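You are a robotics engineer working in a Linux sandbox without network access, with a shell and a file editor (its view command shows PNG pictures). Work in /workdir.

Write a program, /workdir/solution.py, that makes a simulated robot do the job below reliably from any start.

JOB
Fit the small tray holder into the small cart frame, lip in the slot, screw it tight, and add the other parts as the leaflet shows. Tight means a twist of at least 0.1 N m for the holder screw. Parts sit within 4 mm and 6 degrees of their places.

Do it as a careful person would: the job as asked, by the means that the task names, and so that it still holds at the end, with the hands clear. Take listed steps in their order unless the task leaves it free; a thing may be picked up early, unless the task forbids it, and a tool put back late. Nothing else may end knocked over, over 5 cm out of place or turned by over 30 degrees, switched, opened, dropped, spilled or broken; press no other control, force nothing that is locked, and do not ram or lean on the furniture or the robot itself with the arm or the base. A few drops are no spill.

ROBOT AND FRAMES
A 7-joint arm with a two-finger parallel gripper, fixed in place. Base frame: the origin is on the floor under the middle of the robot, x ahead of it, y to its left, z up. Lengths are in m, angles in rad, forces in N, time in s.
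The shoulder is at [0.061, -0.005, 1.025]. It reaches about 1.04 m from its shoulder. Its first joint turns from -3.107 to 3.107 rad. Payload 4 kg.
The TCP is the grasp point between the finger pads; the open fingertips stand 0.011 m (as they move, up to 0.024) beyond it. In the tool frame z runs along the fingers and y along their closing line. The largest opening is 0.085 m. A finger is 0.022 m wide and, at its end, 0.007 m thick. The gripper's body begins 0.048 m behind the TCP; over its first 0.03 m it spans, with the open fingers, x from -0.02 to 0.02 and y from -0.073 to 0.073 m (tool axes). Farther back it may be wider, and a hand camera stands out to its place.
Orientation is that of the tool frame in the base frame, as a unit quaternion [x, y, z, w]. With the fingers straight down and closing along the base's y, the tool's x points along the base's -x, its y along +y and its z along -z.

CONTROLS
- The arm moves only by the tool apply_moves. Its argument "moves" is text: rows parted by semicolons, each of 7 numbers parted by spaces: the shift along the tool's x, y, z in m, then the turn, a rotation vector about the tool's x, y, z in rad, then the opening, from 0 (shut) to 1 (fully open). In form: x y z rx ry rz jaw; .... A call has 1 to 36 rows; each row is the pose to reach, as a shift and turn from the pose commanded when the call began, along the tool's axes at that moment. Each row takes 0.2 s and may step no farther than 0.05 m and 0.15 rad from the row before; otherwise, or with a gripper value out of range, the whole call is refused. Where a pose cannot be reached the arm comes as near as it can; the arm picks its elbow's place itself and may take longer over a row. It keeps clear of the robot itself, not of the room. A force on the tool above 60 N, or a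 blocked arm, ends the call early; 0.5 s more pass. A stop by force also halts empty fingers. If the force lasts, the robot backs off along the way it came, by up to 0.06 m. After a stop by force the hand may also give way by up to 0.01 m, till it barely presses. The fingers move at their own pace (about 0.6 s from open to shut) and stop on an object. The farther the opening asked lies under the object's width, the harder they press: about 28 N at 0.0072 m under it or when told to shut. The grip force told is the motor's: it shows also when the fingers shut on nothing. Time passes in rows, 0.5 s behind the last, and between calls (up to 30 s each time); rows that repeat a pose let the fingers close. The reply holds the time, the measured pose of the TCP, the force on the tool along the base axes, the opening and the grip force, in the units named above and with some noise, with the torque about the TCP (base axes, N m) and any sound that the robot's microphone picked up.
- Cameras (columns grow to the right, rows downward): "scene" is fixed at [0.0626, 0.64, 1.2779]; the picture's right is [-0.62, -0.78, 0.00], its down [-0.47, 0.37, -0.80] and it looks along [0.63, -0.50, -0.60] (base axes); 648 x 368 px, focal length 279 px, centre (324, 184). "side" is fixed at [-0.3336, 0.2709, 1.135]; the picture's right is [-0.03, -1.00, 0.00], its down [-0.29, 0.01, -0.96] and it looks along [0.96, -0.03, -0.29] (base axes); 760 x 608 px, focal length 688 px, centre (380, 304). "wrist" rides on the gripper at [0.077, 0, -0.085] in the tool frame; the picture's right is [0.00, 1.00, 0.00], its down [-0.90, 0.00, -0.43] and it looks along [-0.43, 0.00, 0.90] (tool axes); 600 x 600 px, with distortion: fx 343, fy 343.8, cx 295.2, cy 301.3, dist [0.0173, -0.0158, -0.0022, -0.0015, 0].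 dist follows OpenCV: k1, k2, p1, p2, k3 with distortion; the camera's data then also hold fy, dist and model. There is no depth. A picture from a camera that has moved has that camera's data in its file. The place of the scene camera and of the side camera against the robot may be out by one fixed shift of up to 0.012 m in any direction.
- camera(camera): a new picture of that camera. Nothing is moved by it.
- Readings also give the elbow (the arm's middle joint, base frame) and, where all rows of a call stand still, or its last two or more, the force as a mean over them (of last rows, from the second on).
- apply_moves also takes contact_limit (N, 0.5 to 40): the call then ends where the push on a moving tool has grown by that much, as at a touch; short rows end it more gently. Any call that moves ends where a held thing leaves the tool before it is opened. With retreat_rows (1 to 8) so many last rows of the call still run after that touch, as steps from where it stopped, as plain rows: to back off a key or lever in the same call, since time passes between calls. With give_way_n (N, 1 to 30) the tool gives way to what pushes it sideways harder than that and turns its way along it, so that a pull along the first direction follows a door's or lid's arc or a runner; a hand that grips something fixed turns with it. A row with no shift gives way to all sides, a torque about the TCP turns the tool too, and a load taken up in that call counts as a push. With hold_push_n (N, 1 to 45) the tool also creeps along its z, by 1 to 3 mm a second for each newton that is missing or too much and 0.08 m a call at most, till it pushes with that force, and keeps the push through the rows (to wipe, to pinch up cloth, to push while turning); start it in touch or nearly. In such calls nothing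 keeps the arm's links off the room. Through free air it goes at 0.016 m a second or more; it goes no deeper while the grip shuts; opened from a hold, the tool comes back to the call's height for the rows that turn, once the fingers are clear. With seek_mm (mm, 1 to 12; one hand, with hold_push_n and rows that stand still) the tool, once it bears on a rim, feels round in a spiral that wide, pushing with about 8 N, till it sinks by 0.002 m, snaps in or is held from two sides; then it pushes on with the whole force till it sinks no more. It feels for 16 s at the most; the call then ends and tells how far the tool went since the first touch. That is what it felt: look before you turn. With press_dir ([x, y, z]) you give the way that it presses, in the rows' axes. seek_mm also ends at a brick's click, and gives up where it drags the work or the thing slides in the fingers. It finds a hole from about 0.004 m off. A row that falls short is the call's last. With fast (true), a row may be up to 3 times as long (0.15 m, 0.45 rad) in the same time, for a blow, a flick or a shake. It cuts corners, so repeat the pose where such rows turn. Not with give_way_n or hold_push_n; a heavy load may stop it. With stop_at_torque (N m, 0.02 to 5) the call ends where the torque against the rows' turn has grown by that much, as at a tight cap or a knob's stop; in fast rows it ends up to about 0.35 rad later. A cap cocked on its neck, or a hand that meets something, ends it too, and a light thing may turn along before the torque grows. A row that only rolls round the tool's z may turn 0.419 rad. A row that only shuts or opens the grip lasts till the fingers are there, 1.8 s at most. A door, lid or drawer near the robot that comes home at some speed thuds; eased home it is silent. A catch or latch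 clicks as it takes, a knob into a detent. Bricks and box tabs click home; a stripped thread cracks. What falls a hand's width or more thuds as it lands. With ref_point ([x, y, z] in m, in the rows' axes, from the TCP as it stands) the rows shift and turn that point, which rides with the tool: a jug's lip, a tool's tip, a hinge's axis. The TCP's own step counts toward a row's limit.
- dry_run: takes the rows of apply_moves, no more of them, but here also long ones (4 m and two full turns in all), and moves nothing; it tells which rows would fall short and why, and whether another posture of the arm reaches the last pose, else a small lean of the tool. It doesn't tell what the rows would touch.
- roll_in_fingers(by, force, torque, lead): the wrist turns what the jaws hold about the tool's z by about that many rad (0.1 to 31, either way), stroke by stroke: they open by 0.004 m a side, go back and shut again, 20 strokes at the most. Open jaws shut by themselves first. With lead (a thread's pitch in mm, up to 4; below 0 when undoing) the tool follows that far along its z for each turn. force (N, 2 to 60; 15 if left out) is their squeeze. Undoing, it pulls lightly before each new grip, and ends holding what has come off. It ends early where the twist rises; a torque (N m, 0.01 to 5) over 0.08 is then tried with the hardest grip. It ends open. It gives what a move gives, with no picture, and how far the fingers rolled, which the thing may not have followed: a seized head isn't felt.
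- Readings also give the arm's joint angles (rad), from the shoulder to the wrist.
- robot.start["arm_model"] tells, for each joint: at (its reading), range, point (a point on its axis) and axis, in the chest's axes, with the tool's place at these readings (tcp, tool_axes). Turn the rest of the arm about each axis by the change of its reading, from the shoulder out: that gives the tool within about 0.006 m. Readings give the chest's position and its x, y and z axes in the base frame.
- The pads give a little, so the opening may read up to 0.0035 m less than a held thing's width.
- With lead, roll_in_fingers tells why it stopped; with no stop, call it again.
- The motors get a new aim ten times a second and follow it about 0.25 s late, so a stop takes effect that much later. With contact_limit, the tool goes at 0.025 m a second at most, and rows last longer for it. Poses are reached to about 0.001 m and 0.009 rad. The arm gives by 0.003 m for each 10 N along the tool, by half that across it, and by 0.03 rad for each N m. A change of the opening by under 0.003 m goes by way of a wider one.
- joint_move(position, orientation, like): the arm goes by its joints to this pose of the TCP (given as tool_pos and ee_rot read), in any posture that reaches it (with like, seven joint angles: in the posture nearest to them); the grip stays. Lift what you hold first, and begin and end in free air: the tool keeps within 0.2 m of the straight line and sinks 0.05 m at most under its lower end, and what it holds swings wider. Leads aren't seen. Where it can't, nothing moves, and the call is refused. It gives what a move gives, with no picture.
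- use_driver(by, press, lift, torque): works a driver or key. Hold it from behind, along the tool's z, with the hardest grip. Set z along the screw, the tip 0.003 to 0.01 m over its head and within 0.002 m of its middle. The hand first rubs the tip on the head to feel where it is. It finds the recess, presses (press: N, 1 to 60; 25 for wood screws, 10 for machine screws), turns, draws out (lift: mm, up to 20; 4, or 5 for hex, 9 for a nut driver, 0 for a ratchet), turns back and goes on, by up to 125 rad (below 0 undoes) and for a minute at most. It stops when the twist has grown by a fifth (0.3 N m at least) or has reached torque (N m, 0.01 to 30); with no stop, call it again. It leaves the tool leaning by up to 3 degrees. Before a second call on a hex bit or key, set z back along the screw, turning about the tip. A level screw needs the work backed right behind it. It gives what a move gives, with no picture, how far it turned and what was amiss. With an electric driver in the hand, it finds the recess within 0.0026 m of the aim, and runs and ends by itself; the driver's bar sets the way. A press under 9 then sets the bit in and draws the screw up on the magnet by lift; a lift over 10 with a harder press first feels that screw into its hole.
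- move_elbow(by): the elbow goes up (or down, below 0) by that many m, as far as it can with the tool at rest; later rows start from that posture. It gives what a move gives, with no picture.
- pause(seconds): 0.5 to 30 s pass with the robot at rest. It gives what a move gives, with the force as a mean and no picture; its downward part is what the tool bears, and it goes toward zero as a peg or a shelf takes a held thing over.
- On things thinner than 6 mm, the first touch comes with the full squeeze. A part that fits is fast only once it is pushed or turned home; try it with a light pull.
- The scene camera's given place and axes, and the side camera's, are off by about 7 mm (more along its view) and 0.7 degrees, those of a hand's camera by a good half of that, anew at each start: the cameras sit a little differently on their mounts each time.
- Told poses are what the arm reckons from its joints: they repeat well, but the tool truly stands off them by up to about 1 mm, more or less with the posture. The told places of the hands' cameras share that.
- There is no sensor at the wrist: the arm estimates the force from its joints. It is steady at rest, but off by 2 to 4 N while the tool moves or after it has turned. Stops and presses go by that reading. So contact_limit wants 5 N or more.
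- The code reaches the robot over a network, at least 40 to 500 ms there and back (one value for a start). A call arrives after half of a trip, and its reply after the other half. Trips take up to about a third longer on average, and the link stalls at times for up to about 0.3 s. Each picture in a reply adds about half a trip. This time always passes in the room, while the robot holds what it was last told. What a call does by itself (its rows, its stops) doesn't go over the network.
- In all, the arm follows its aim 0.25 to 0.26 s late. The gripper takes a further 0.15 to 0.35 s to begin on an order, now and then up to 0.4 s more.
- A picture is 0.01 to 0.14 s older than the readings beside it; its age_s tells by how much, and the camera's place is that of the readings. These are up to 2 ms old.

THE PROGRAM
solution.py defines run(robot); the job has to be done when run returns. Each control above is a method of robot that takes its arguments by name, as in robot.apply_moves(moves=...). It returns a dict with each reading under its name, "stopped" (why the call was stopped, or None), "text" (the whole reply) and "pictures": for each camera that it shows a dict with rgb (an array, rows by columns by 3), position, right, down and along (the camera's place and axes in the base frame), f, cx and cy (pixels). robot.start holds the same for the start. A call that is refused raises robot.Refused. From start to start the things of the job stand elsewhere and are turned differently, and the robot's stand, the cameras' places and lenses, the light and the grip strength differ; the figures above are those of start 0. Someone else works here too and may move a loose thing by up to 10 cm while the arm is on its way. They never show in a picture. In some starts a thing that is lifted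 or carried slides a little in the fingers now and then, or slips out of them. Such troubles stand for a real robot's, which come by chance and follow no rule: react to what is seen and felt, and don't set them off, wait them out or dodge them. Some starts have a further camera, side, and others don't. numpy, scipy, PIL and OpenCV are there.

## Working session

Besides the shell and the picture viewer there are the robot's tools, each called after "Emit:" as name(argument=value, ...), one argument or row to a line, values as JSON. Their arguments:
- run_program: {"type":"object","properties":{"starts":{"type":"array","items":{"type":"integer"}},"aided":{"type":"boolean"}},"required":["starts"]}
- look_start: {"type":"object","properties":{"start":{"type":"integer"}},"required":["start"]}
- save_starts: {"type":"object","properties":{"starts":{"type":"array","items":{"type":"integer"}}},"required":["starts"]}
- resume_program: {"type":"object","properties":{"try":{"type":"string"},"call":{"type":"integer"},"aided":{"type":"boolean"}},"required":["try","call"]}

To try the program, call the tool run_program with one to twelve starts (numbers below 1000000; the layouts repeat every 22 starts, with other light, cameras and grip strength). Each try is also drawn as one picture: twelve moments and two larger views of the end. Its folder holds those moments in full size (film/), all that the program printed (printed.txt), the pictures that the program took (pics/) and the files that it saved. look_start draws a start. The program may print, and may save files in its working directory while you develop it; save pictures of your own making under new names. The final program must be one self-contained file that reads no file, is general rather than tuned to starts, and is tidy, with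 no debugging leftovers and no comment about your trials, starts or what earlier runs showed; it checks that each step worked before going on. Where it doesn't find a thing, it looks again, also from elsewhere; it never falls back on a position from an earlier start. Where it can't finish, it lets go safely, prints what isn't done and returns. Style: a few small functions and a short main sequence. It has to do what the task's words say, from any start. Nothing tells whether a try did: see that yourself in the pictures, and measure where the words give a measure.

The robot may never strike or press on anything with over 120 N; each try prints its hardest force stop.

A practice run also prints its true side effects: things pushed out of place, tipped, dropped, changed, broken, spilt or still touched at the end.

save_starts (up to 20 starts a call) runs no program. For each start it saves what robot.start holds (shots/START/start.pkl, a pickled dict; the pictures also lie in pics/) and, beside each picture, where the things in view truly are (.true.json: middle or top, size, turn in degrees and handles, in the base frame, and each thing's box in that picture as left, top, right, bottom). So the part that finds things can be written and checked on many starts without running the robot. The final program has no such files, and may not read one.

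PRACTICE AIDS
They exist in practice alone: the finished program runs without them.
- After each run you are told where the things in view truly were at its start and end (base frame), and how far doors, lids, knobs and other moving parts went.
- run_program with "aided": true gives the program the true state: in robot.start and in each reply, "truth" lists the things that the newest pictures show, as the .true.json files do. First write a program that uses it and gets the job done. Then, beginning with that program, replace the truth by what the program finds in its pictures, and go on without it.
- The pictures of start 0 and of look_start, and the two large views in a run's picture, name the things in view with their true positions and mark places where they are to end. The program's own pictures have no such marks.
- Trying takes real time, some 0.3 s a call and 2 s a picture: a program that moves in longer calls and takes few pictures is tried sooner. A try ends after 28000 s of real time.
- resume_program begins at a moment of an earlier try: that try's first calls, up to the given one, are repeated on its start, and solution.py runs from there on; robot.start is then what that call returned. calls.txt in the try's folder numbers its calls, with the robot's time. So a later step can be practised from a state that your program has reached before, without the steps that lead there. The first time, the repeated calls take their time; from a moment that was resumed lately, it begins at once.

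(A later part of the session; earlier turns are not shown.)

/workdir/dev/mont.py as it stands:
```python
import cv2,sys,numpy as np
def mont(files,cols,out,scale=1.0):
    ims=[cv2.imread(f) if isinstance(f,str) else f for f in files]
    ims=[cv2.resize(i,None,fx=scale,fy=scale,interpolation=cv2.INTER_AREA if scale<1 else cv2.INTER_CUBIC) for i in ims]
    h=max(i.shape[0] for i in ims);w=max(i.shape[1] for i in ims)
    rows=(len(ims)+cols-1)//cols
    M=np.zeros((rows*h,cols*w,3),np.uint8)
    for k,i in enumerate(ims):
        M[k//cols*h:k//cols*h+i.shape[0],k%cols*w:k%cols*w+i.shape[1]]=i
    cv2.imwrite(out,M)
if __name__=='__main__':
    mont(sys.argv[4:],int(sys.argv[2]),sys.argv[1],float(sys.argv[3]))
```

View /tmp/m.png

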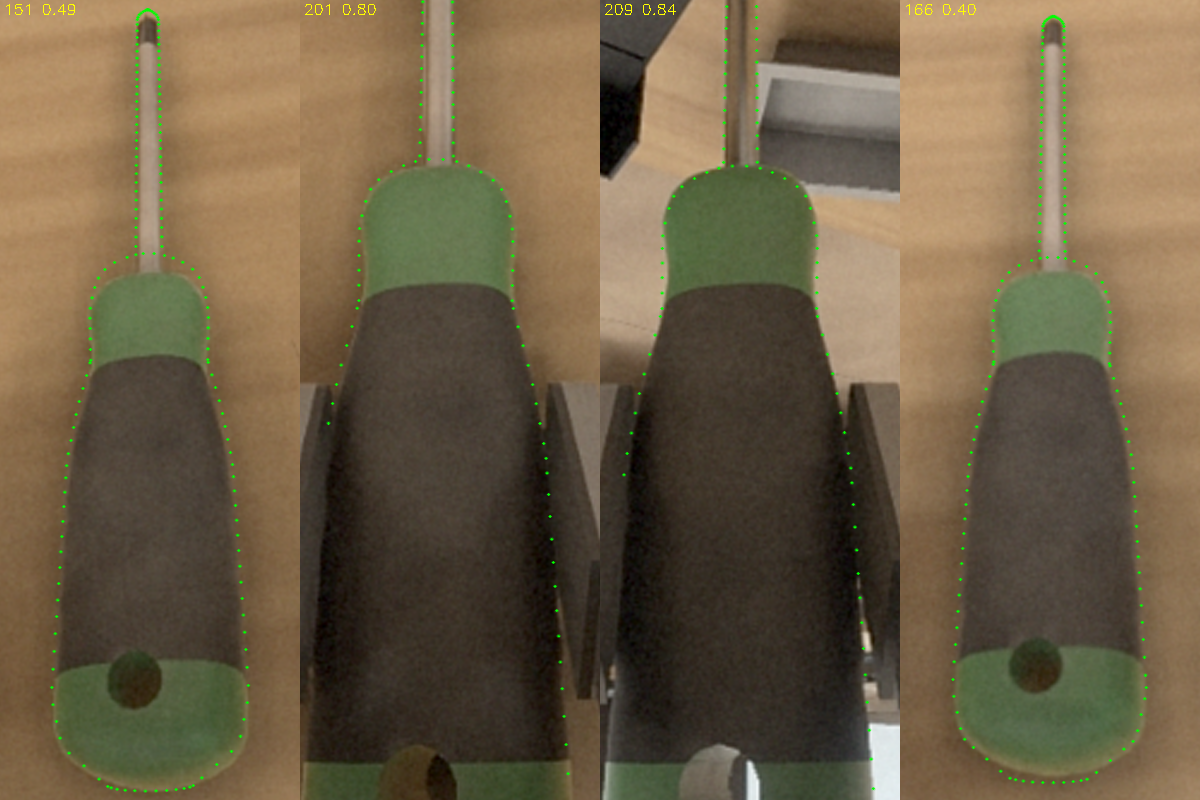

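```bash
cd /workdir; wc -l dev/p*.py dev/dbg.py dev/dv.py; cat dev/p1_geom.py dev/p2_shapes.py
```

```text
  166 dev/p1_geom.py
   38 dev/p2_shapes.py
  178 dev/p3_view.py
  161 dev/p4_arm.py
   84 dev/p5_things.py
  125 dev/p6_plan.py
  315 dev/p7_job.py
   20 dev/p8_main.py
   78 dev/dbg.py
   51 dev/dv.py
 1216 total
"""Assemble the grease catcher: holder, two screws, cup, foil, tray, strainer, clip."""
from collections import namedtuple
from contextlib import suppress
from dataclasses import dataclass
from functools import lru_cache
from itertools import islice, product

import cv2
import numpy as np
from scipy.spatial import ConvexHull
from scipy.spatial.transform import Rotation

MM = 0.001
DEG = np.pi / 180
BENCH_Z = 0.74
UP = np.array([0.0, 0.0, 1.0])
SHOULDER = np.array([0.061, -0.005, 1.025])
UPPER_ARM, FOREARM, HAND_LENGTH = 0.4208, 0.3143, 0.3095


# ---------------------------------------------------------------- poses (4 x 4)

def pose(shift=(0, 0, 0), turn=(0, 0, 0)):
    T = np.eye(4)
    T[:3, :3] = Rotation.from_rotvec(np.array(turn, float)).as_matrix()
    T[:3, 3] = shift
    return T


def mm(x=0.0, y=0.0, z=0.0):
    return pose(np.array([x, y, z]) * MM)


def deg(x=0.0, y=0.0, z=0.0):
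    return pose(turn=np.array([x, y, z]) * DEG)


def inv(T):
    return np.linalg.inv(T)


def apply(T, points):
    return np.asarray(points) @ T[:3, :3].T + T[:3, 3]


def turn_of(T):
    return Rotation.from_matrix(T[:3, :3]).as_rotvec()


def norm(v):
    return np.linalg.norm(v, axis=-1)


def unit(v):
    return v / np.maximum(norm(v), 1e-12)[..., None]


def wrap(angle):
    return (angle + np.pi) % (2 * np.pi) - np.pi


def upright(T):
    return T[2, 2] > 0.95


def close(A, B, shift, turn):
    """Whether two poses agree within so many mm and degrees."""
    return norm((A - B)[:3, 3]) < shift * MM and norm(turn_of(inv(A) @ B)) < turn * DEG


# ---------------------------------------------------------------- shapes (drawn in mm)

def oblong(x0, x1, y0, y1, z):
    return [(x0, y0, z), (x1, y0, z), (x1, y1, z), (x0, y1, z)]


def box(x0, x1, y0, y1, z0, z1):
    return oblong(x0, x1, y0, y1, z0) + oblong(x0, x1, y0, y1, z1)


def rim(x, y, z):
    return oblong(-x, x, -y, y, z)


def ring(r, z, x=0.0, y=0.0):
    return [(x + r * np.cos(a), y + r * np.sin(a), z) for a in np.arange(24) * 15 * DEG]


def mirrored(*solids, axis=0):
    return list(solids) + [np.array(s) * (1 - 2 * np.eye(3)[axis]) for s in solids]


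def pan(x0, y0, x1, y1, z):
    """A floor and four walls that slope outward."""
    return ([box(-x0, x0, -y0, y0, 0, 1)] + mirrored(oblong(x0 - 1, x0, -y0, y0, 0) + oblong(x1 - 1, x1, -y1, y1, z))
            + mirrored(oblong(-x0, x0, y0 - 1, y0, 0) + oblong(-x1, x1, y1 - 1, y1, z), axis=1))


def flange(x0, y0, x1, y1, z0, z1):
    return mirrored(box(x0, x1, -y1, y1, z0, z1)) + mirrored(box(-x0, x0, y0, y1, z0, z1), axis=1)


def hull_edges(hull):
    """The edges of a convex hull, each with the normals of its two faces."""
    normals = hull.equations[:, :3]
    for i, neighbours in enumerate(hull.neighbors):
        for k, j in enumerate(neighbours):
            if i < j and normals[i] @ normals[j] < 0.9999:
                a, b = hull.points[np.delete(hull.simplices[i], k)]
                yield a, b, normals[i], normals[j]


class Shape:
    """Convex solids. Pictures show the outline of `solids`, and `marks`, but not of `faint` solids."""

    def __init__(self, solids=(), marks=(), faint=(), step=4.0):
        hulls = [ConvexHull(np.array(s, float) * MM) for s in list(solids) + list(faint)]
        self.planes = [np.unique(h.equations.round(7), axis=0) for h in hulls]
        self.bounds = [(h.min_bound[:, None], h.max_bound[:, None]) for h in hulls]
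        rows = []
        for i, hull in enumerate(hulls):
            found = np.vstack([self.sample(*edge, step) for edge in hull_edges(hull)])
            points, _, a, b = np.hsplit(found, 4)
            seam = np.minimum(self.distance(points + (4 * a - b) * 5e-5), self.distance(points + (4 * b - a) * 5e-5))
            found[(seam < 0) | (i >= len(solids)), 6:] = 0
            rows.append(found)
        self.solids = [np.vstack([hull.points, found[:, :3]]) for hull, found in zip(hulls, rows)]
        for mark in marks:
            mark = np.array(mark, float) * MM
            rows += [self.sample(a, b, UP, -UP, step) for a, b in zip(mark, np.roll(mark, -1, 0))]
        self.points, self.tangents, self.face_a, self.face_b = np.hsplit(np.vstack(rows), 4)
        self.middle = (self.points.min(0) + self.points.max(0)) / 2
        self.radius = norm(self.points - self.middle).max()

    @staticmethod
    def sample(a, b, face_a, face_b, step):
        n = max(1, round(norm(b - a) / (step * MM)))
        points = a + (b - a) * (np.arange(n)[:, None] + 0.5) / n
        return np.hstack([points, np.tile(np.r_[unit(b - a), face_a, face_b], (n, 1))])

    def distance(self, points):
        """How far each point is outside the shape, at the least."""
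        return np.min([(p[:, :3] @ points.T + p[:, 3:]).max(0) for p in self.planes], axis=0)

    def cuts(self, starts, ends, margin):
        """Which of the lines from starts to ends come within a margin of the shape."""
        cut = np.zeros(len(starts), bool)
        low, high = np.minimum(starts.T, ends.T, order="C") - margin, np.maximum(starts.T, ends.T, order="C") + margin
        for p, (least, most) in zip(self.planes, self.bounds):
            near = np.flatnonzero(((low < most) & (high > least)).all(0))
            if len(near):
                slope = p[:, :3] @ (ends[near] - starts[near]).T + 1e-12
                meets = (margin - p[:, :3] @ starts[near].T - p[:, 3:]) / slope
                cut[near] |= np.where(slope < 0, meets, 0).max(0, initial=0) < np.where(slope > 0, meets, 1).min(0, initial=1)
        return cut

    def hides(self, points, eye):
        return self.cuts(points, points + 0.9 * (eye - points), -0.1 * MM)

    def outline(self, eye):
        """Indices of the points that show as an edge from the eye."""
        sight = eye - self.points
        index = np.flatnonzero((sight * self.face_a).sum(1) * (sight * self.face_b).sum(1) < 0)
        return index[~self.hides(self.points[index], eye)]


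FRAME = Shape(
    [box(-120, 120, -115, -86, 81.7, 83.7), box(-120, 120, -115, -113, 57, 83.7),
     box(-120, 120, 92.5, 115, 81.7, 83.7), box(-120, 120, 113, 115, 10.5, 83.7)]
    + mirrored(box(94.8, 120, -84.3, 84.3, 82, 84), box(118, 120, -100, 100, 10.5, 84),
               *mirrored(box(120, 122, 94, 117, 0, 110), box(99, 122, 115, 117, 0, 110), axis=1)),
    marks=[ring(3, 83.4, -58, -99), ring(3, 83.4, 58, -99), ring(4.1, 84, 106, 0), oblong(-21, 21, 101.2, 105.8, 83.4),
           [(26, 103.5, 83.7), (35.7, 109, 83.7), (35.7, 98, 83.7)]],
    faint=mirrored(*mirrored(box(122, 144, 94, 114, 0, 5), axis=1)))
HOLDER = Shape(
    [box(-85, 85, 78.3, 104.2, 37.7, 39.4), box(-85, 85, 78.3, 80, 37.7, 52.6)]
    + mirrored(box(-65.5, 65.5, 40.2, 48, 0, 1.5), axis=1)
    + mirrored(box(83.5, 85, -74, 80, 37.7, 57.3), box(65.5, 85, -80.7, 80, 37.7, 39.4),
               box(46.3, 85, -111.2, -80.7, 37.7, 39.4), box(68.4, 83, -79.5, -78, 37.7, 46),
               box(64, 65.5, -48, 48, 0, 39.4), box(50.5, 65.5, -48, 48, 0, 1.5)),
    marks=[ring(4, 39.2, -58, -99.2), ring(4, 39.2, 58, -99.2), oblong(-72.5, -32, 86.4, 98.5, 39.4)],
    faint=[box(-19, 19, 102.7, 104.2, 26, 38)])
CUP = Shape(flange(46.8, 36.8, 55, 45, 28.3, 30), faint=pan(40.7, 31.5, 48, 38, 28.3))
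FOIL = Shape(marks=[rim(48.5, 38.5, 33), rim(42.7, 32.7, 33)],
             faint=flange(42.7, 32.7, 48.5, 38.5, 32, 33) + pan(38.3, 28.3, 43.7, 33.7, 32))
TRAY = Shape([box(-23.2, 23.2, -73.2, -62.8, 22, 45.3)],
             marks=[rim(81, 76, 31), rim(60.7, 57.6, 21.9), rim(38, 36, 2.2), ring(10.3, 2.2)],
             faint=pan(39, 37, 61.7, 58.6, 21) + flange(60.7, 57.6, 81, 76, 20.5, 21.9) + flange(80, 75, 81, 76, 21, 31))
SCREW = Shape([ring(5, 16) + ring(5, 20) + ring(4.6, 21.9), ring(2.3, 0) + ring(2.85, 0.8) + ring(2.85, 16)],
              marks=[ring(4.6, 22)], step=1.5)
STRAINER = Shape([ring(20, 7) + ring(20, 9), ring(6.6, 9) + ring(6.6, 27) + ring(5.8, 28)],
                 faint=[ring(8, 0) + ring(8, 7)], step=2)
CLIP = Shape([box(-8.7, 8.7, -13.7, 13.7, 8.6, 17), ring(3.3, 0) + ring(3.3, 8.6)]
             + mirrored(box(-8.7, 8.7, 8, 13.7, 17, 34.5), box(-8.7, 8.7, 5, 13.7, 29.3, 34.5), axis=1), step=2)
BLOCK = Shape(marks=[rim(100.3, 26.3, 14), ring(9.8, 14, 68), ring(4.2, 14, 18), ring(3, 14, -28), ring(3, 14, -72)],
              faint=[box(-100, 100, -26, 26, 0, 14)])
DRIVER = Shape([ring(0.8, 0) + ring(3, 4) + ring(3, 99), ring(9, 99) + ring(12, 102) + ring(13, 108) + ring(12.3, 122),
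                ring(12.3, 122) + ring(14.8, 135) + ring(16.3, 147) + ring(16.7, 190) + ring(14.5, 198) + ring(7, 204)], step=3)
LEAFLET = Shape(marks=[[(-210, 0, 1), (210, 0, 1), (210, 134, 265), (-210, 134, 265)]],
                faint=[oblong(-210, 210, 0, 200, 0) + oblong(-210, 210, 135, 140, 265)], step=10)
SURROUNDS = Shape(faint=mirrored(box(596, 900, -500, 450, -2, 0))
                  + [box(-600, 600, -500, -242, -2, 0), box(-900, 900, 455, 700, 0, 900), box(332, 850, 302, 455, 0, 150)], step=30)
```

```bash
cd /workdir; cat dev/p3_view.py dev/p4_arm.py
```

```text
# ---------------------------------------------------------------- fitting shapes to pictures

class View:
    """One picture. `mount` is how the camera truly sits against its told place."""

    def __init__(self, picture, mount, blockers=()):
        self.told = np.eye(4)
        self.told[:3] = np.column_stack([picture[k] for k in ("right", "down", "along", "position")])
        self.mount, self.blockers = mount, list(blockers)
        self.focal = np.array([picture["f"], picture.get("fy", picture["f"])])
        self.centre = np.array([picture["cx"], picture["cy"]])
        self.dist = np.array(picture.get("dist", np.zeros(5)), float)
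        self.rgb = np.asarray(picture["rgb"])
        red, green, blue = cv2.split(np.log(cv2.GaussianBlur(self.rgb.astype(np.float32), (0, 0), 0.7) + 25))
        self.tones = cv2.merge([np.exp((red + green + blue) / 3) / 130, 2 * (red - green), 2 * (green - blue)])

    @property
    def camera(self):
        return self.told @ self.mount

    def project(self, points):
        """Pixels of points; those behind the camera land outside the picture."""
        local = apply(inv(self.camera), points)
        flat = local[..., :2] / np.maximum(local[..., 2:], 0.02 * norm(local)[..., None])
        x, y = np.moveaxis(np.clip(flat, -1, 1), -1, 0)
        k1, k2, p1, p2, k3 = self.dist
        r = x * x + y * y
        gain = r * (k1 + r * (k2 + r * k3))
        bend = [x * gain + 2 * p1 * x * y + p2 * (r + 2 * x * x), y * gain + p1 * (r + 2 * y * y) + 2 * p2 * x * y]
        return (flat + np.stack(bend, -1)) * self.focal + self.centre

    def uncovered(self, others):
        """A mask of the pixels that show neither the fingers nor one of the others."""
        mask = np.ones(self.rgb.shape[:2], np.float32)
        for shape, T in self.blockers + list(others):
            for solid in shape.solids:
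                cv2.fillConvexPoly(mask, cv2.convexHull(self.project(apply(T, solid)).round().astype(np.int32)), 0)
        return cv2.erode(mask, np.ones((5, 5)), borderValue=0)

    def sees(self, points, others=()):
        pixels = self.project(points)
        seen = ((pixels > 4) & (pixels < np.array(self.rgb.shape[1::-1]) - 5)).all(-1)
        for shape, T in self.blockers + list(others):
            seen[seen] = ~shape.hides(apply(inv(T), points[seen]), apply(inv(T), self.camera[:3, 3]))
        return seen

    def edges(self, shape, T, reach, others=()):
        """Outline points, their normals in the picture, and the place and strength of the edge found for each.

        The outline is first shifted as a whole to where it meets the most edges.
        """
        index = shape.outline(apply(inv(T), self.camera[:3, 3]))
        index = index[self.sees(apply(T, shape.points[index]), others)]
        points = shape.points[index]
        if not len(index):
            return points, np.zeros((0, 2)), np.zeros((0, 2)), np.zeros(0)
        pixels = self.project(apply(T, points))
        along = unit(self.project(apply(T, points + shape.tangents[index] * 0.1 * MM)) - pixels)
        across = along[:, ::-1] * [1, -1]
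        offsets = np.arange(-2 * reach - 3, 2 * reach + 4) / 2
        lines = pixels[:, None] + offsets[:, None] * across[:, None]
        profile = np.mean([sample(self.tones, lines + k * along[:, None]) for k in (-1.5, 0, 1.5)], axis=0)
        slope = norm(profile[:, 2:] - profile[:, :-2])
        before, here, after, offsets = slope[:, :-2], slope[:, 1:-1], slope[:, 2:], offsets[2:-2]
        peaks = here * ((here >= before) & (here > after))
        each, moves = np.arange(len(index)), np.array(list(product(np.linspace(-reach, reach, 17), repeat=2)))
        expected = np.clip(moves @ across.T, -reach, reach)
        support = np.minimum(here, 0.15)[each, np.rint(2 * (expected - offsets[0])).astype(int)].sum(1)
        expected = expected[(support * np.exp(-0.15 * (norm(moves) / reach) ** 2)).argmax()]
        spread = min(reach, 1 + np.ptp(pixels, axis=0).max() * reach / 200)
        best = each, (np.sqrt(peaks) * np.exp(-0.5 * ((offsets - expected[:, None]) / spread) ** 2)).argmax(1)
        fine = 0.25 * (after - before)[best] / np.maximum((2 * here - before - after)[best], 1e-6)
        shift = offsets[best[1]] + np.clip(fine, -0.25, 0.25)
        return points, across, pixels + shift[:, None] * across, peaks[best]


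def sample(image, pixels):
    return cv2.remap(image, pixels.astype(np.float32), None, cv2.INTER_LINEAR, borderMode=cv2.BORDER_REPLICATE)


ON_BENCH = (10, 10, 0, 0, 0, 10)
RIGID = (0,) * 6


def fit(shape, T, views, others=(), play=ON_BENCH, about=None, reach=8, mount_play=RIGID):
    """Lay a shape's outline on the edges in the views; returns its pose and the share of outline confirmed.

    `play` is how far the pose may be off (mm along, degrees round the axes of `about`), and `mount_play`
    the same for the camera on its mount, which is corrected in place. Edges are sought within `reach` pixels.
    """
    scale = np.r_[play, mount_play] * np.tile(np.repeat([MM, DEG], 3), 2)
    about = pose(T[:3, 3]) if about is None else about
    total, share = np.zeros(12), 0.0
    for pixels_off in [r for r in (24, 16, 12, 8, 8, 5, 5, 3, 3, 2, 2) if r <= reach]:
        slopes, misses, strengths = [], [], []
        for view in views:
            points, across, found, strength = view.edges(shape, T, pixels_off, others)
            points = apply(T, points)
            pixels = view.project(points)
            push = np.stack([((view.project(points + e * 1e-5) - pixels) * across).sum(1) / 1e-5 for e in np.eye(3)], 1)
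            slopes.append(np.hstack([sign * part @ U[:3, :3] for sign, U in ((1, about), (-1, view.camera))
                                     for part in (push, np.cross(points - U[:3, 3], push))]))
            misses.append(((found - pixels) * across).sum(1))
            strengths.append(strength)
        slope, miss, strength = np.vstack(slopes) * scale, np.concatenate(misses), np.concatenate(strengths)
        if len(miss) < 10:
            return T, 0.0
        weight = np.clip(strength / 0.08, 0, 1) ** 2 / (1 + (3 * miss / pixels_off) ** 2)
        step = np.linalg.solve((slope.T * weight) @ slope + np.eye(12), (slope.T * weight) @ miss - total)
        total += step
        step *= scale
        T = about @ pose(step[:3], step[3:6]) @ inv(about) @ T
        views[0].mount[:] = views[0].mount @ pose(step[6:9], step[9:])
        share = np.mean((abs(miss) < 1.2) & (strength > 0.035))
    return T, share


def plan_view(views, masks, grid, tint):
    """How much each point of a level grid differs from the bench by a tint, from 0 to 1."""
    total, weights = np.zeros(grid.shape[:2]), 0.05
    for view, mask in zip(views, masks):
        pixels, sight = view.project(grid), view.camera[:3, 3] - grid
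        weight = sample(mask, pixels) * (sight[..., 2] / norm(sight) ** 2) ** 4
        if weight.any():
            value = sample(view.tones @ np.float32(tint), pixels)
            total += weight * np.clip(value - np.median(value[weight > 0.2 * weight.max()]), -0.1, 1)
            weights = weights + weight
    return np.float32(total / weights)


def stencil(shape, T, cell):
    """A filter that rewards a shape's footprint and penalises a band round it."""
    half = int(norm(apply(T, shape.points)[:, :2]).max() / cell) + 5
    inside = np.zeros((2 * half + 1,) * 2, np.float32)
    for solid in shape.solids:
        cv2.fillConvexPoly(inside, cv2.convexHull((apply(T, solid)[:, :2] / cell + half).round().astype(np.int32)), 1)
    band = cv2.dilate(inside, cv2.getStructuringElement(cv2.MORPH_ELLIPSE, (9, 9))) - inside
    return inside / inside.sum() - band / band.sum()


def candidates(thing, rest, views, masks, area, count):
    """The likeliest poses, with scores, of a thing lying as in `rest` within an area (pose, half sizes)."""
    middle, half_x, half_y = area
    cell = np.clip(thing.shape.radius / 20, 1.5 * MM, 4 * MM)
    x, y = np.meshgrid(np.arange(-half_x, half_x, cell), np.arange(-half_y, half_y, cell))
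    level = thing.level * apply(rest, thing.shape.points)[:, 2].max()
    plan = plan_view(views, masks, apply(middle, np.dstack([x, y, np.full_like(x, level)])), thing.tint)
    turns = [deg(z=a) @ rest for a in range(0, thing.symmetry if upright(rest) else 360, 6 if cell > 2 * MM else 15)]
    scores = np.array([cv2.filter2D(plan, -1, stencil(thing.shape, T, cell), borderType=cv2.BORDER_CONSTANT) for T in turns])
    best, turn = scores.max(0), scores.argmax(0)
    for _ in range(count):
        at = np.unravel_index(best.argmax(), best.shape)
        yield middle @ pose((x[at], y[at], 0)) @ turns[turn[at]], best[at]
        best[np.hypot(x - x[at], y - y[at]) < 12 * MM] = -1


def nearest_views(views, shape, T, others):
    """The three views that show most of a shape."""
    points = apply(T, shape.points[::len(shape.points) // 40 + 1])
    return sorted(views, key=lambda v: -v.sees(points, others).sum() / norm((v.camera - T)[:3, 3]) ** 2)[:3]


def matches(thing, views, area, others):
    """Poses within an area that look like a thing, each with its share of outline confirmed and its score."""
    masks = [view.uncovered(others) for view in views]
    for rest in thing.rests:
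        for T, score in candidates(thing, rest, views, masks, area, 5):
            near = nearest_views(views, thing.shape, T, others)
            for turn in range(0, thing.symmetry if upright(rest) else 1, 90):
                yield *fit(thing.shape, T @ deg(z=turn), near, others), score


def find(thing, views, area, others):
    """The pose of the best match for a thing, or None."""
    T, share, score = max(matches(thing, views, area, others), key=lambda match: match[1] * match[2])
    return T if share > 0.5 and share * score > thing.least else None




# ---------------------------------------------------------------- the arm

class Fault(Exception):
    """A step did not work out."""


def need(condition, trouble):
    if not condition:
        raise Fault(trouble)


def fingertip(width):
    """How far the fingertips stand beyond the TCP (mm) at an opening (mm)."""
    return np.sqrt(57.15 ** 2 - (width / 2 - 5.4) ** 2) - 32.45


@lru_cache(None)
def fingers(width):
    h, t = width / 2, fingertip(width)
    return Shape(faint=mirrored(
        box(-11, 11, h, h + 7.5, t - 20, t), box(-11, 11, h, h + 14, t - 38, t - 22) + oblong(-11, 11, h, h + 7, t - 12),
        oblong(-14, 14, h, h + 18, t - 36) + oblong(-20, 20, h, h + 21, t - 44) + oblong(-14, 14, h, h + 32, t - 46)
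        + oblong(-20, 20, 6, 24, -95) + box(-14, 14, 6, 68, -95, -62 - h / 3), axis=1)
        + [box(-20, 20, -40, 40, -95, -55), ring(39, -75) + ring(39, -100)], step=5)


WRIST = Shape(faint=[ring(40, -88) + ring(52, -97) + ring(52, -330), box(40, 104, -24, 24, -130, -76)], step=10)


def hand(T, width):
    return [(fingers(round(width)), T), (WRIST, T)]


def facing(heading):
    """Fingers straight down, with the camera toward a heading (degrees)."""
    return deg(z=heading) @ deg(x=180)


def polar(T):
    """A tool pose as azimuth, radius, height, roll against the azimuth, and lean about two axes."""
    x, y, _ = T[:3, 3] - SHOULDER
    quat = Rotation.from_matrix((T @ facing(0))[:3, :3]).as_quat()
    azimuth, heading = np.arctan2(y, x), 2 * np.arctan2(quat[2], quat[3])
    return np.r_[azimuth, np.hypot(x, y), T[2, 3], wrap(heading - azimuth), turn_of(facing(heading / DEG).T @ T)[:2]]


def from_polar(azimuth, radius, height, roll, *lean):
    return (pose(SHOULDER * [1, 1, 0], azimuth * UP) @ pose((radius, 0, height))
            @ facing(roll / DEG) @ pose(turn=(*lean, 0)))


def reachable(T):
    """Whether the arm, elbow up, takes a tool pose well inside its joints' ranges."""
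    wrist = T[:3, 3] - HAND_LENGTH * T[:3, 2] - SHOULDER
    span = norm(wrist)
    if not 0.258 < span < 0.728 or abs(polar(T)[3]) > 3.0:
        return False
    pitch = np.arccos(wrist[2] / span) + np.arccos((span ** 2 + FOREARM ** 2 - UPPER_ARM ** 2) / (2 * span * FOREARM))
    R = (pose(turn=np.arctan2(wrist[1], wrist[0]) * UP) @ pose(turn=(0, pitch, 0))).T @ T
    return abs(np.arctan2(R[1, 2], R[0, 2])) < 1.9 and R[2, 2] > np.cos(1.97) and abs(np.arctan2(R[2, 1], R[2, 0])) < 3.0


def viewpoint(point, distance, roll=0, lean=0):
    """A tool pose that shows a point from a distance (mm), leaning as near to `lean` as the arm reaches."""
    x, y, _ = point - SHOULDER
    for more in sorted(range(-25, 61, 5), key=abs):
        T = (pose(point, np.arctan2(y, x) * UP) @ deg(y=-lean - more) @ facing(roll)
             @ mm(0.12 * distance - 77, 0, 85 - distance))
        if reachable(T):
            return T


class Arm:
    """Moves, grips and looks. `at` is the measured pose of the tool and `aim` the commanded one."""

    def __init__(self, robot):
        self.robot, self.mount, self.opening, self.aim = robot, np.eye(4), 85, None
        self.read(robot.start)

    def read(self, reply):
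        self.at = pose(reply["tool_pos"], Rotation.from_quat(reply["ee_rot"]).as_rotvec())
        self.width, self.joints = reply["grip_width"] / MM, reply["joint angles"]
        aim = self.at if self.aim is None else self.aim
        self.aim = (pose(np.clip((aim - self.at)[:3, 3], -0.6 * MM, 0.6 * MM)) @ self.at
                    @ pose(turn=np.clip(turn_of(inv(self.at) @ aim), -0.006, 0.006)))
        return reply.get("stopped")

    def rows(self, poses, **options):
        steps = [inv(self.aim) @ T for T in poses]
        moves = "; ".join(" ".join(f"{v:.6f}" for v in (*T[:3, 3], *turn_of(T), self.opening / 85)) for T in steps)
        reply = self.robot.apply_moves(moves=moves, **options)
        self.aim = poses[-1]
        return self.read(reply)

    def path(self, goal, step):
        """Poses that lead to the goal round the robot's column, without overwinding the wrist."""
        a, b = polar(self.aim), polar(goal)
        a[3] = b[3] + wrap(a[3] - b[3]) if abs(wrap(a[3] - b[3])) < 0.15 else self.joints[6] + wrap(a[3] - self.joints[6])
        change = b - a
        shift = norm(change[:3] * [max(a[1], b[1]), 1, 1])
        turn = np.hypot(change[0] + change[3], norm(change[4:]))
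        count = int(max(shift / (step * MM), turn / 0.11)) + 1
        return [from_polar(*(a + change * k / count)) for k in range(1, count + 1)]

    def move(self, goal, step=35, **options):
        """Go toward a pose in steps of so many mm; returns why the arm stopped early, if it did."""
        poses = self.path(goal, step) + [goal]
        while poses:
            stopped = self.rows(poses[:26], **options)
            if stopped or len(poses) <= 26:
                return stopped
            need(norm((self.at - poses[25])[:3, 3]) < 0.1, "the way is out of reach")
            poses = self.path(goal, step) + [goal]

    def go(self, goal, step=35, **options):
        """Go to a pose that has to be reached."""
        for _ in range(3):
            stopped = self.move(goal, step, **options)
            need(not stopped, stopped)
            if close(self.at, goal, 1.5, 1.2):
                return
        raise Fault("a pose is out of reach")

    def feel(self, goal, step, limit=8):
        """Go toward a pose until something is touched; returns how many mm are left."""
        left = np.inf
        while True:
            stopped = self.move(goal, step, contact_limit=limit)
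            before, left = left, norm((self.at - goal)[:3, 3]) / MM
            if not stopped or left < 1.5 or left > before - 2:
                return left

    def ease(self, goal, limit=10):
        """Go gently to a pose that has to be reached."""
        need(self.feel(goal, 5, limit) < 3, "the hand met something on its way")

    def seek_hole(self, goal):
        """Feel for a hole under the held thing and push it in; returns how many mm it stays over the goal."""
        self.rows([self.aim] * 3, hold_push_n=8, seek_mm=3, press_dir=(-UP @ self.aim[:3, :3]).tolist())
        return (self.at - goal)[2, 3] / MM

    def swing(self, goal):
        """Go to a pose in free air by the joints, so that the elbow stands straight up."""
        azimuth, _, _, roll, *_ = polar(goal).tolist()
        reply = self.robot.joint_move(position=goal[:3, 3].tolist(), like=[azimuth, 0.4, 0, 1.4, 0, 1.3, roll],
                                      orientation=Rotation.from_matrix(goal[:3, :3]).as_quat().tolist())
        self.aim = goal
        self.read(reply)

    def jaw(self, opening):
        self.opening = opening
        self.rows([self.aim])
        return self.width

    def look(self):
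        picture = self.robot.camera(camera="wrist")["pictures"]["wrist"]
        return View(picture, self.mount, hand(self.at, self.width)[:1])
```

```bash
cd /workdir; cat dev/p5_things.py dev/p6_plan.py
```

```text
# ---------------------------------------------------------------- the things and how to hold them

Grip = namedtuple("Grip", "tool width free squeeze cost")


def grips(point, headings, leans, width, free, squeeze=0, side=0, depth=0, cost=0):
    """Holds with the fingertips at a point of a thing. The openings are in mm; `free` lets go of it."""
    return [Grip(mm(*point) @ facing(heading) @ deg(y=lean) @ mm(side * np.sign(lean), 0, depth - fingertip(width)),
                 width, free, squeeze, cost)
            for heading in headings for lean in sorted({*leans, *(-a for a in leans)})]


def wall_grips(x, y, z, width):
    """Holds on the four walls of a pan, firm enough to slide it over the bench."""
    return [grip for sign in (-1, 1) for point, headings in (((sign * x, 0, z), ACROSS_X), ((0, sign * y, z), ACROSS_Y))
            for lean in LEANS for grip in grips(point + UP * lean / 6, headings, [lean], width, width + 16)]


def low_grips(rest, z, width, free, height=1.3):
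    """Holds on a lying thing, so far along its axis, with the fingers' lower corners just over the bench."""
    x, y, _ = apply(rest, (0, 0, z * MM))
    return [Grip(inv(rest) @ pose((x, y, height * MM)) @ facing(heading) @ mm(lean / 45 * 11 - corner) @ deg(y=lean)
                 @ mm(corner, 0, -fingertip(width)), width, free, 0, 0)
            for heading in ACROSS_Y for corner in (-11, 11) for lean in np.sign(corner) * np.array([0, 15, 32, 42, 52, 60])]


def lying(shape, tilt):
    points = apply(deg(y=tilt), shape.points)
    return pose(-np.r_[(points.min(0) + points.max(0))[:2] / 2, points[:, 2].min()]) @ deg(y=tilt)


@dataclass(eq=False)
class Thing:
    name: str
    shape: Shape
    symmetry: int = 360              # degrees after which it looks the same
    rests: tuple = (np.eye(4),)      # how it may lie on the bench
    tint: tuple = (0, -0.6, -1.1)    # how it differs from the bench: brightness, redness, yellowness
    level: float = 0.75              # the share of its height at which that shows best
    least: float = 0.12              # the weakest match that counts
    grips: tuple = ()
    drags: tuple = ()
    rise: float = 25                 # mm that take it out of its seat
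    drop: float = 3                  # mm over its seat at which it may be let go
    parking: np.ndarray = None       # its hole in the wooden block
    pose: np.ndarray = None
    home: np.ndarray = None          # where it was first taken from
    seated: bool = False


ACROSS_Y, ACROSS_X, ROUND, LEANS = (0, 180), (90, 270), range(0, 360, 15), (0, 10, 20, 30, 40)
ACROSS_CORNERS = [a + sign * b for a in ACROSS_Y for sign in (-1, 1) for b in (22, 38, 55)]
SCREW_HOLES = mm(-58, -99, 75), mm(58, -99, 75)
CLIP_HOLE = mm(106, 0, 75.4)
DRIVER_STAND = mm(106, 0, 0)
FROM_BEHIND = grips((0, 0, 156), ACROSS_Y, [0], 33, 52)


def catalogue():
    """All things, in the order in which they are sought."""
    screw, clip, driver = lying(SCREW, 82), lying(CLIP, 90), lying(DRIVER, 86.5)
    return [
        Thing("frame", FRAME, 90, tint=(-1, -0.5, -0.5)),
        Thing("block", BLOCK),
        Thing("leaflet", LEAFLET, 1, [deg(z=a) for a in (-8, -4, 0, 4, 8)], level=0, least=0),
        Thing("tray holder", HOLDER, drop=5, grips=grips((0, 91.2, 33.5), ACROSS_Y, (0, 8, 16, 28), 26, 38),
              drags=[grip for x in (-84, 84) for grip in grips((x, -40, 48), ACROSS_X, LEANS, 1.5, 18)]),
        Thing("drip tray", TRAY, drags=wall_grips(80.5, 75.5, 23.5, 1.5),
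              grips=[grip for a in LEANS[:3] for grip in grips((0, -68, 32.5 + a / 6), ACROSS_Y, [a], 12, 28)]),
        Thing("grease cup", CUP, 180, drags=wall_grips(50.5, 40.5, 22, 9),
              grips=grips((0, 0, 7), ACROSS_Y, LEANS[:3], 48, 38, 56) + grips((0, 0, 7), ACROSS_X, LEANS[:3], 67, 57, 75)),
        Thing("foil insert", FOIL, 180,
              grips=grips((0, 0, 8), ACROSS_Y, LEANS[:4], 43, 33, 50) + grips((0, 0, 8), ACROSS_X, LEANS[:4], 63, 53, 70)),
        Thing("screwdriver", DRIVER, 1, [driver], (0, -1.2, -0.3), rise=95, grips=low_grips(driver, 152, 33, 50, 3)),
        Thing("strainer", STRAINER, 1, tint=(0, 0, 1), level=0.35, parking=mm(68, 0, 7),
              grips=grips((0, 0, 17.5), ROUND, LEANS, 14, 27)),
        Thing("hose clip", CLIP, 180, (np.eye(4), clip), (0, 0.7, -0.3), parking=mm(18, 0, 5.4),
              grips=grips((0, 0, 23), ACROSS_X, LEANS, 17.4, 29) + grips((0, 0, 23), ACROSS_Y, LEANS, 27.4, 39)
              + grips((0, 0, 25), ACROSS_CORNERS, LEANS, 31, 40, cost=30) + low_grips(clip, 24, 27.4, 39)),
        *(Thing(name, SCREW, 1, (np.eye(4), screw), level=0.85, least=0.23, drop=2, parking=mm(x, 0, 4),
                grips=grips((0, 0, 17.5), ROUND, LEANS, 10.6, 22) + low_grips(screw, 19.5, 10.6, 22))
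          for name, x in (("first screw", -28), ("second screw", -72)))]


# ---------------------------------------------------------------- planning

CRUISE_Z = BENCH_Z + 122 * MM
STAND_OFF = mm(z=-45)
Way = namedtuple("Way", "cost slant")
Move = namedtuple("Move", "cost grip goal slant_out slant_in slide")
NO_WAY = Way(np.inf, UP)
SLANTS = np.array([(0.25, 0, 1), (-0.25, 0, 1), (0, 0.25, 1), (0, -0.25, 1)])


def collides(bodies, path, obstacles, margin):
    """Whether bodies that ride with the tool come within a margin (mm) of an obstacle along a path."""
    for (A, B), (shape, T), (other, U) in product(zip(path, path[1:]), bodies, obstacles):
        A, B = inv(U) @ A @ T, inv(U) @ B @ T
        a, b = apply(A, shape.middle), apply(B, shape.middle)
        if norm((a + b) / 2 - other.middle) < shape.radius + other.radius + norm(b - a) / 2 + margin * MM and (
                other.cuts(apply(A, shape.points), apply(B, shape.points), margin * MM).any()
                or shape.cuts(apply(inv(A), other.points), apply(inv(B), other.points), margin * MM).any()):
            return True
    return False


def lowest(bodies, T):
    return min(apply(T @ U, shape.points)[:, 2].min() for shape, U in bodies)


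def cruise(T, bodies, slant=UP):
    """The pose, along a slant from the given one, at which the bodies pass over the frame."""
    return pose(max(0, CRUISE_Z - lowest(bodies, T)) * slant) @ T


def strain(T):
    """How awkward a tool pose is, counted in degrees of lean."""
    return norm(polar(T)[4:]) / DEG + 1.5 * polar(T)[3] ** 2 if T[2, 2] < -0.45 and reachable(T) else np.inf


def access(thing, T, grip, others, seated, lifted=True):
    """The best way for the hand to come to a thing at a pose, and to leave with it."""
    tool, empty = T @ grip.tool, hand(np.eye(4), max(grip.free, grip.width))
    if strain(tool) == np.inf or lowest(hand(np.eye(4), grip.width), tool) < BENCH_Z + 0.3 * MM:
        return NO_WAY
    load, back, raised = [(thing.shape, inv(grip.tool))], tool @ STAND_OFF, mm(z=thing.rise) @ tool
    scrape = min(2, thing.shape.radius / MM / 20 - 1)
    if lifted and not seated and collides(load, [mm(z=4) @ tool, raised], others, scrape - 1):
        return NO_WAY
    costs = {1.5: 40, 4: 15, 9: 0}
    for margin in list(costs):
        if collides(empty, [back, mm(z=margin + thing.drop * seated) @ tool, raised][:2 + lifted], others, margin):
            costs = {m: cost for m, cost in costs.items() if m < margin}
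            break
    for margin, slant in product(reversed(costs), [UP, tool[:3, 2] / tool[2, 2], *SLANTS]):
        legs = [[back, cruise(back, empty, slant)], [raised, cruise(raised, empty + load, slant)]][:1 + lifted]
        if (all(reachable(U) for leg in legs for U in leg) and not any(collides(empty, leg, others, margin) for leg in legs)
                and not (lifted and collides(load, legs[1], others, scrape - 2 * seated))):
            return Way(strain(tool) + costs[margin] + grip.cost, slant)
    return NO_WAY


def carry(thing, start, goals, way):
    """The best move that lifts a thing from a pose to one of the goals."""
    first, best = [(strain(start @ grip.tool), grip) for grip in thing.grips], None
    pairs = [(cost + strain(goal @ grip.tool), grip, goal) for cost, grip in first if cost < np.inf for goal in goals]
    for least, grip, goal in sorted(pairs, key=lambda pair: pair[0]):
        bound = best.cost if best else np.inf
        if least < bound and way(start, grip).cost < bound and way(start, grip).cost + way(goal, grip).cost < bound:
            out, end = way(start, grip), way(goal, grip)
            best = Move(out.cost + end.cost, grip, goal, out.slant, end.slant, False)
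    return best


def track(start, goal):
    """Poses along the straight line between two poses."""
    return [pose(k * (goal - start)[:3, 3]) @ start @ pose(turn=k * turn_of(inv(start) @ goal)) for k in np.linspace(0, 1, 17)]


def slide(thing, goal, others):
    """The best move that slides a thing over the bench to a goal."""
    path = [mm(z=5) @ T for T in track(thing.pose, goal)[::2]]
    if not thing.drags or collides([(thing.shape, np.eye(4))], path[1:], others, 2):
        return None
    for grip in sorted([*thing.grips, *thing.drags], key=lambda g: strain(thing.pose @ g.tool) + strain(goal @ g.tool)):
        tools = [T @ grip.tool for T in path]
        if all(map(reachable, tools)) and not collides(hand(np.eye(4), grip.width), tools, others, 3):
            out, end = (access(thing, T, grip, others, False, lifted=False) for T in (thing.pose, goal))
            if out.cost + end.cost < np.inf:
                return Move(out.cost + end.cost, grip, goal, out.slant, end.slant, True)


def free_spots(shape, T, others, room=10):
    """Poses on the bench round a given one where a shape has room, the nearest first."""
    middle, steps = apply(T, shape.middle), (0, 40, -40, 80, -80, 140, -140, 220, -220, 300, -300)
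    for x, y, turn in sorted(product(steps, steps, (0, 30, -30, 60, -60, 90, -90)), key=lambda s: norm(np.array(s))):
        U = mm(x, y) @ pose(middle) @ deg(z=turn) @ pose(-middle) @ T
        if not collides([(shape, np.eye(4))], [U, mm(z=130) @ U], others, room):
            yield U


def plan(thing, goals, others, seated):
    """The moves that take a thing to one of the goals: directly, or with a change of grip on the bench."""
    known = {}

    def way(T, grip):
        key = (*np.rint((T @ grip.tool).ravel() * 1e4), grip.free)
        if key not in known:
            known[key] = access(thing, T, grip, others, thing.seated if T is thing.pose else seated and any(T is U for U in goals))
        return known[key]

    direct = carry(thing, thing.pose, goals, way)
    if direct:
        return [direct]
    near = goals[0] if thing.seated else thing.pose
    if not (thing.seated and seated) and (thing.parking is None or not upright(near)):
        for spot in islice(free_spots(thing.shape, near, others), 150):
            last = carry(thing, spot, goals, way)
            first = last and (carry(thing, thing.pose, [spot], way) or slide(thing, spot, others))
            if first:
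                return [first, last]
    return []


def turns(T, symmetry):
    """A pose, turned by multiples of so many degrees."""
    return [T @ deg(z=a) for a in range(0, 360, max(symmetry, 30))]
```

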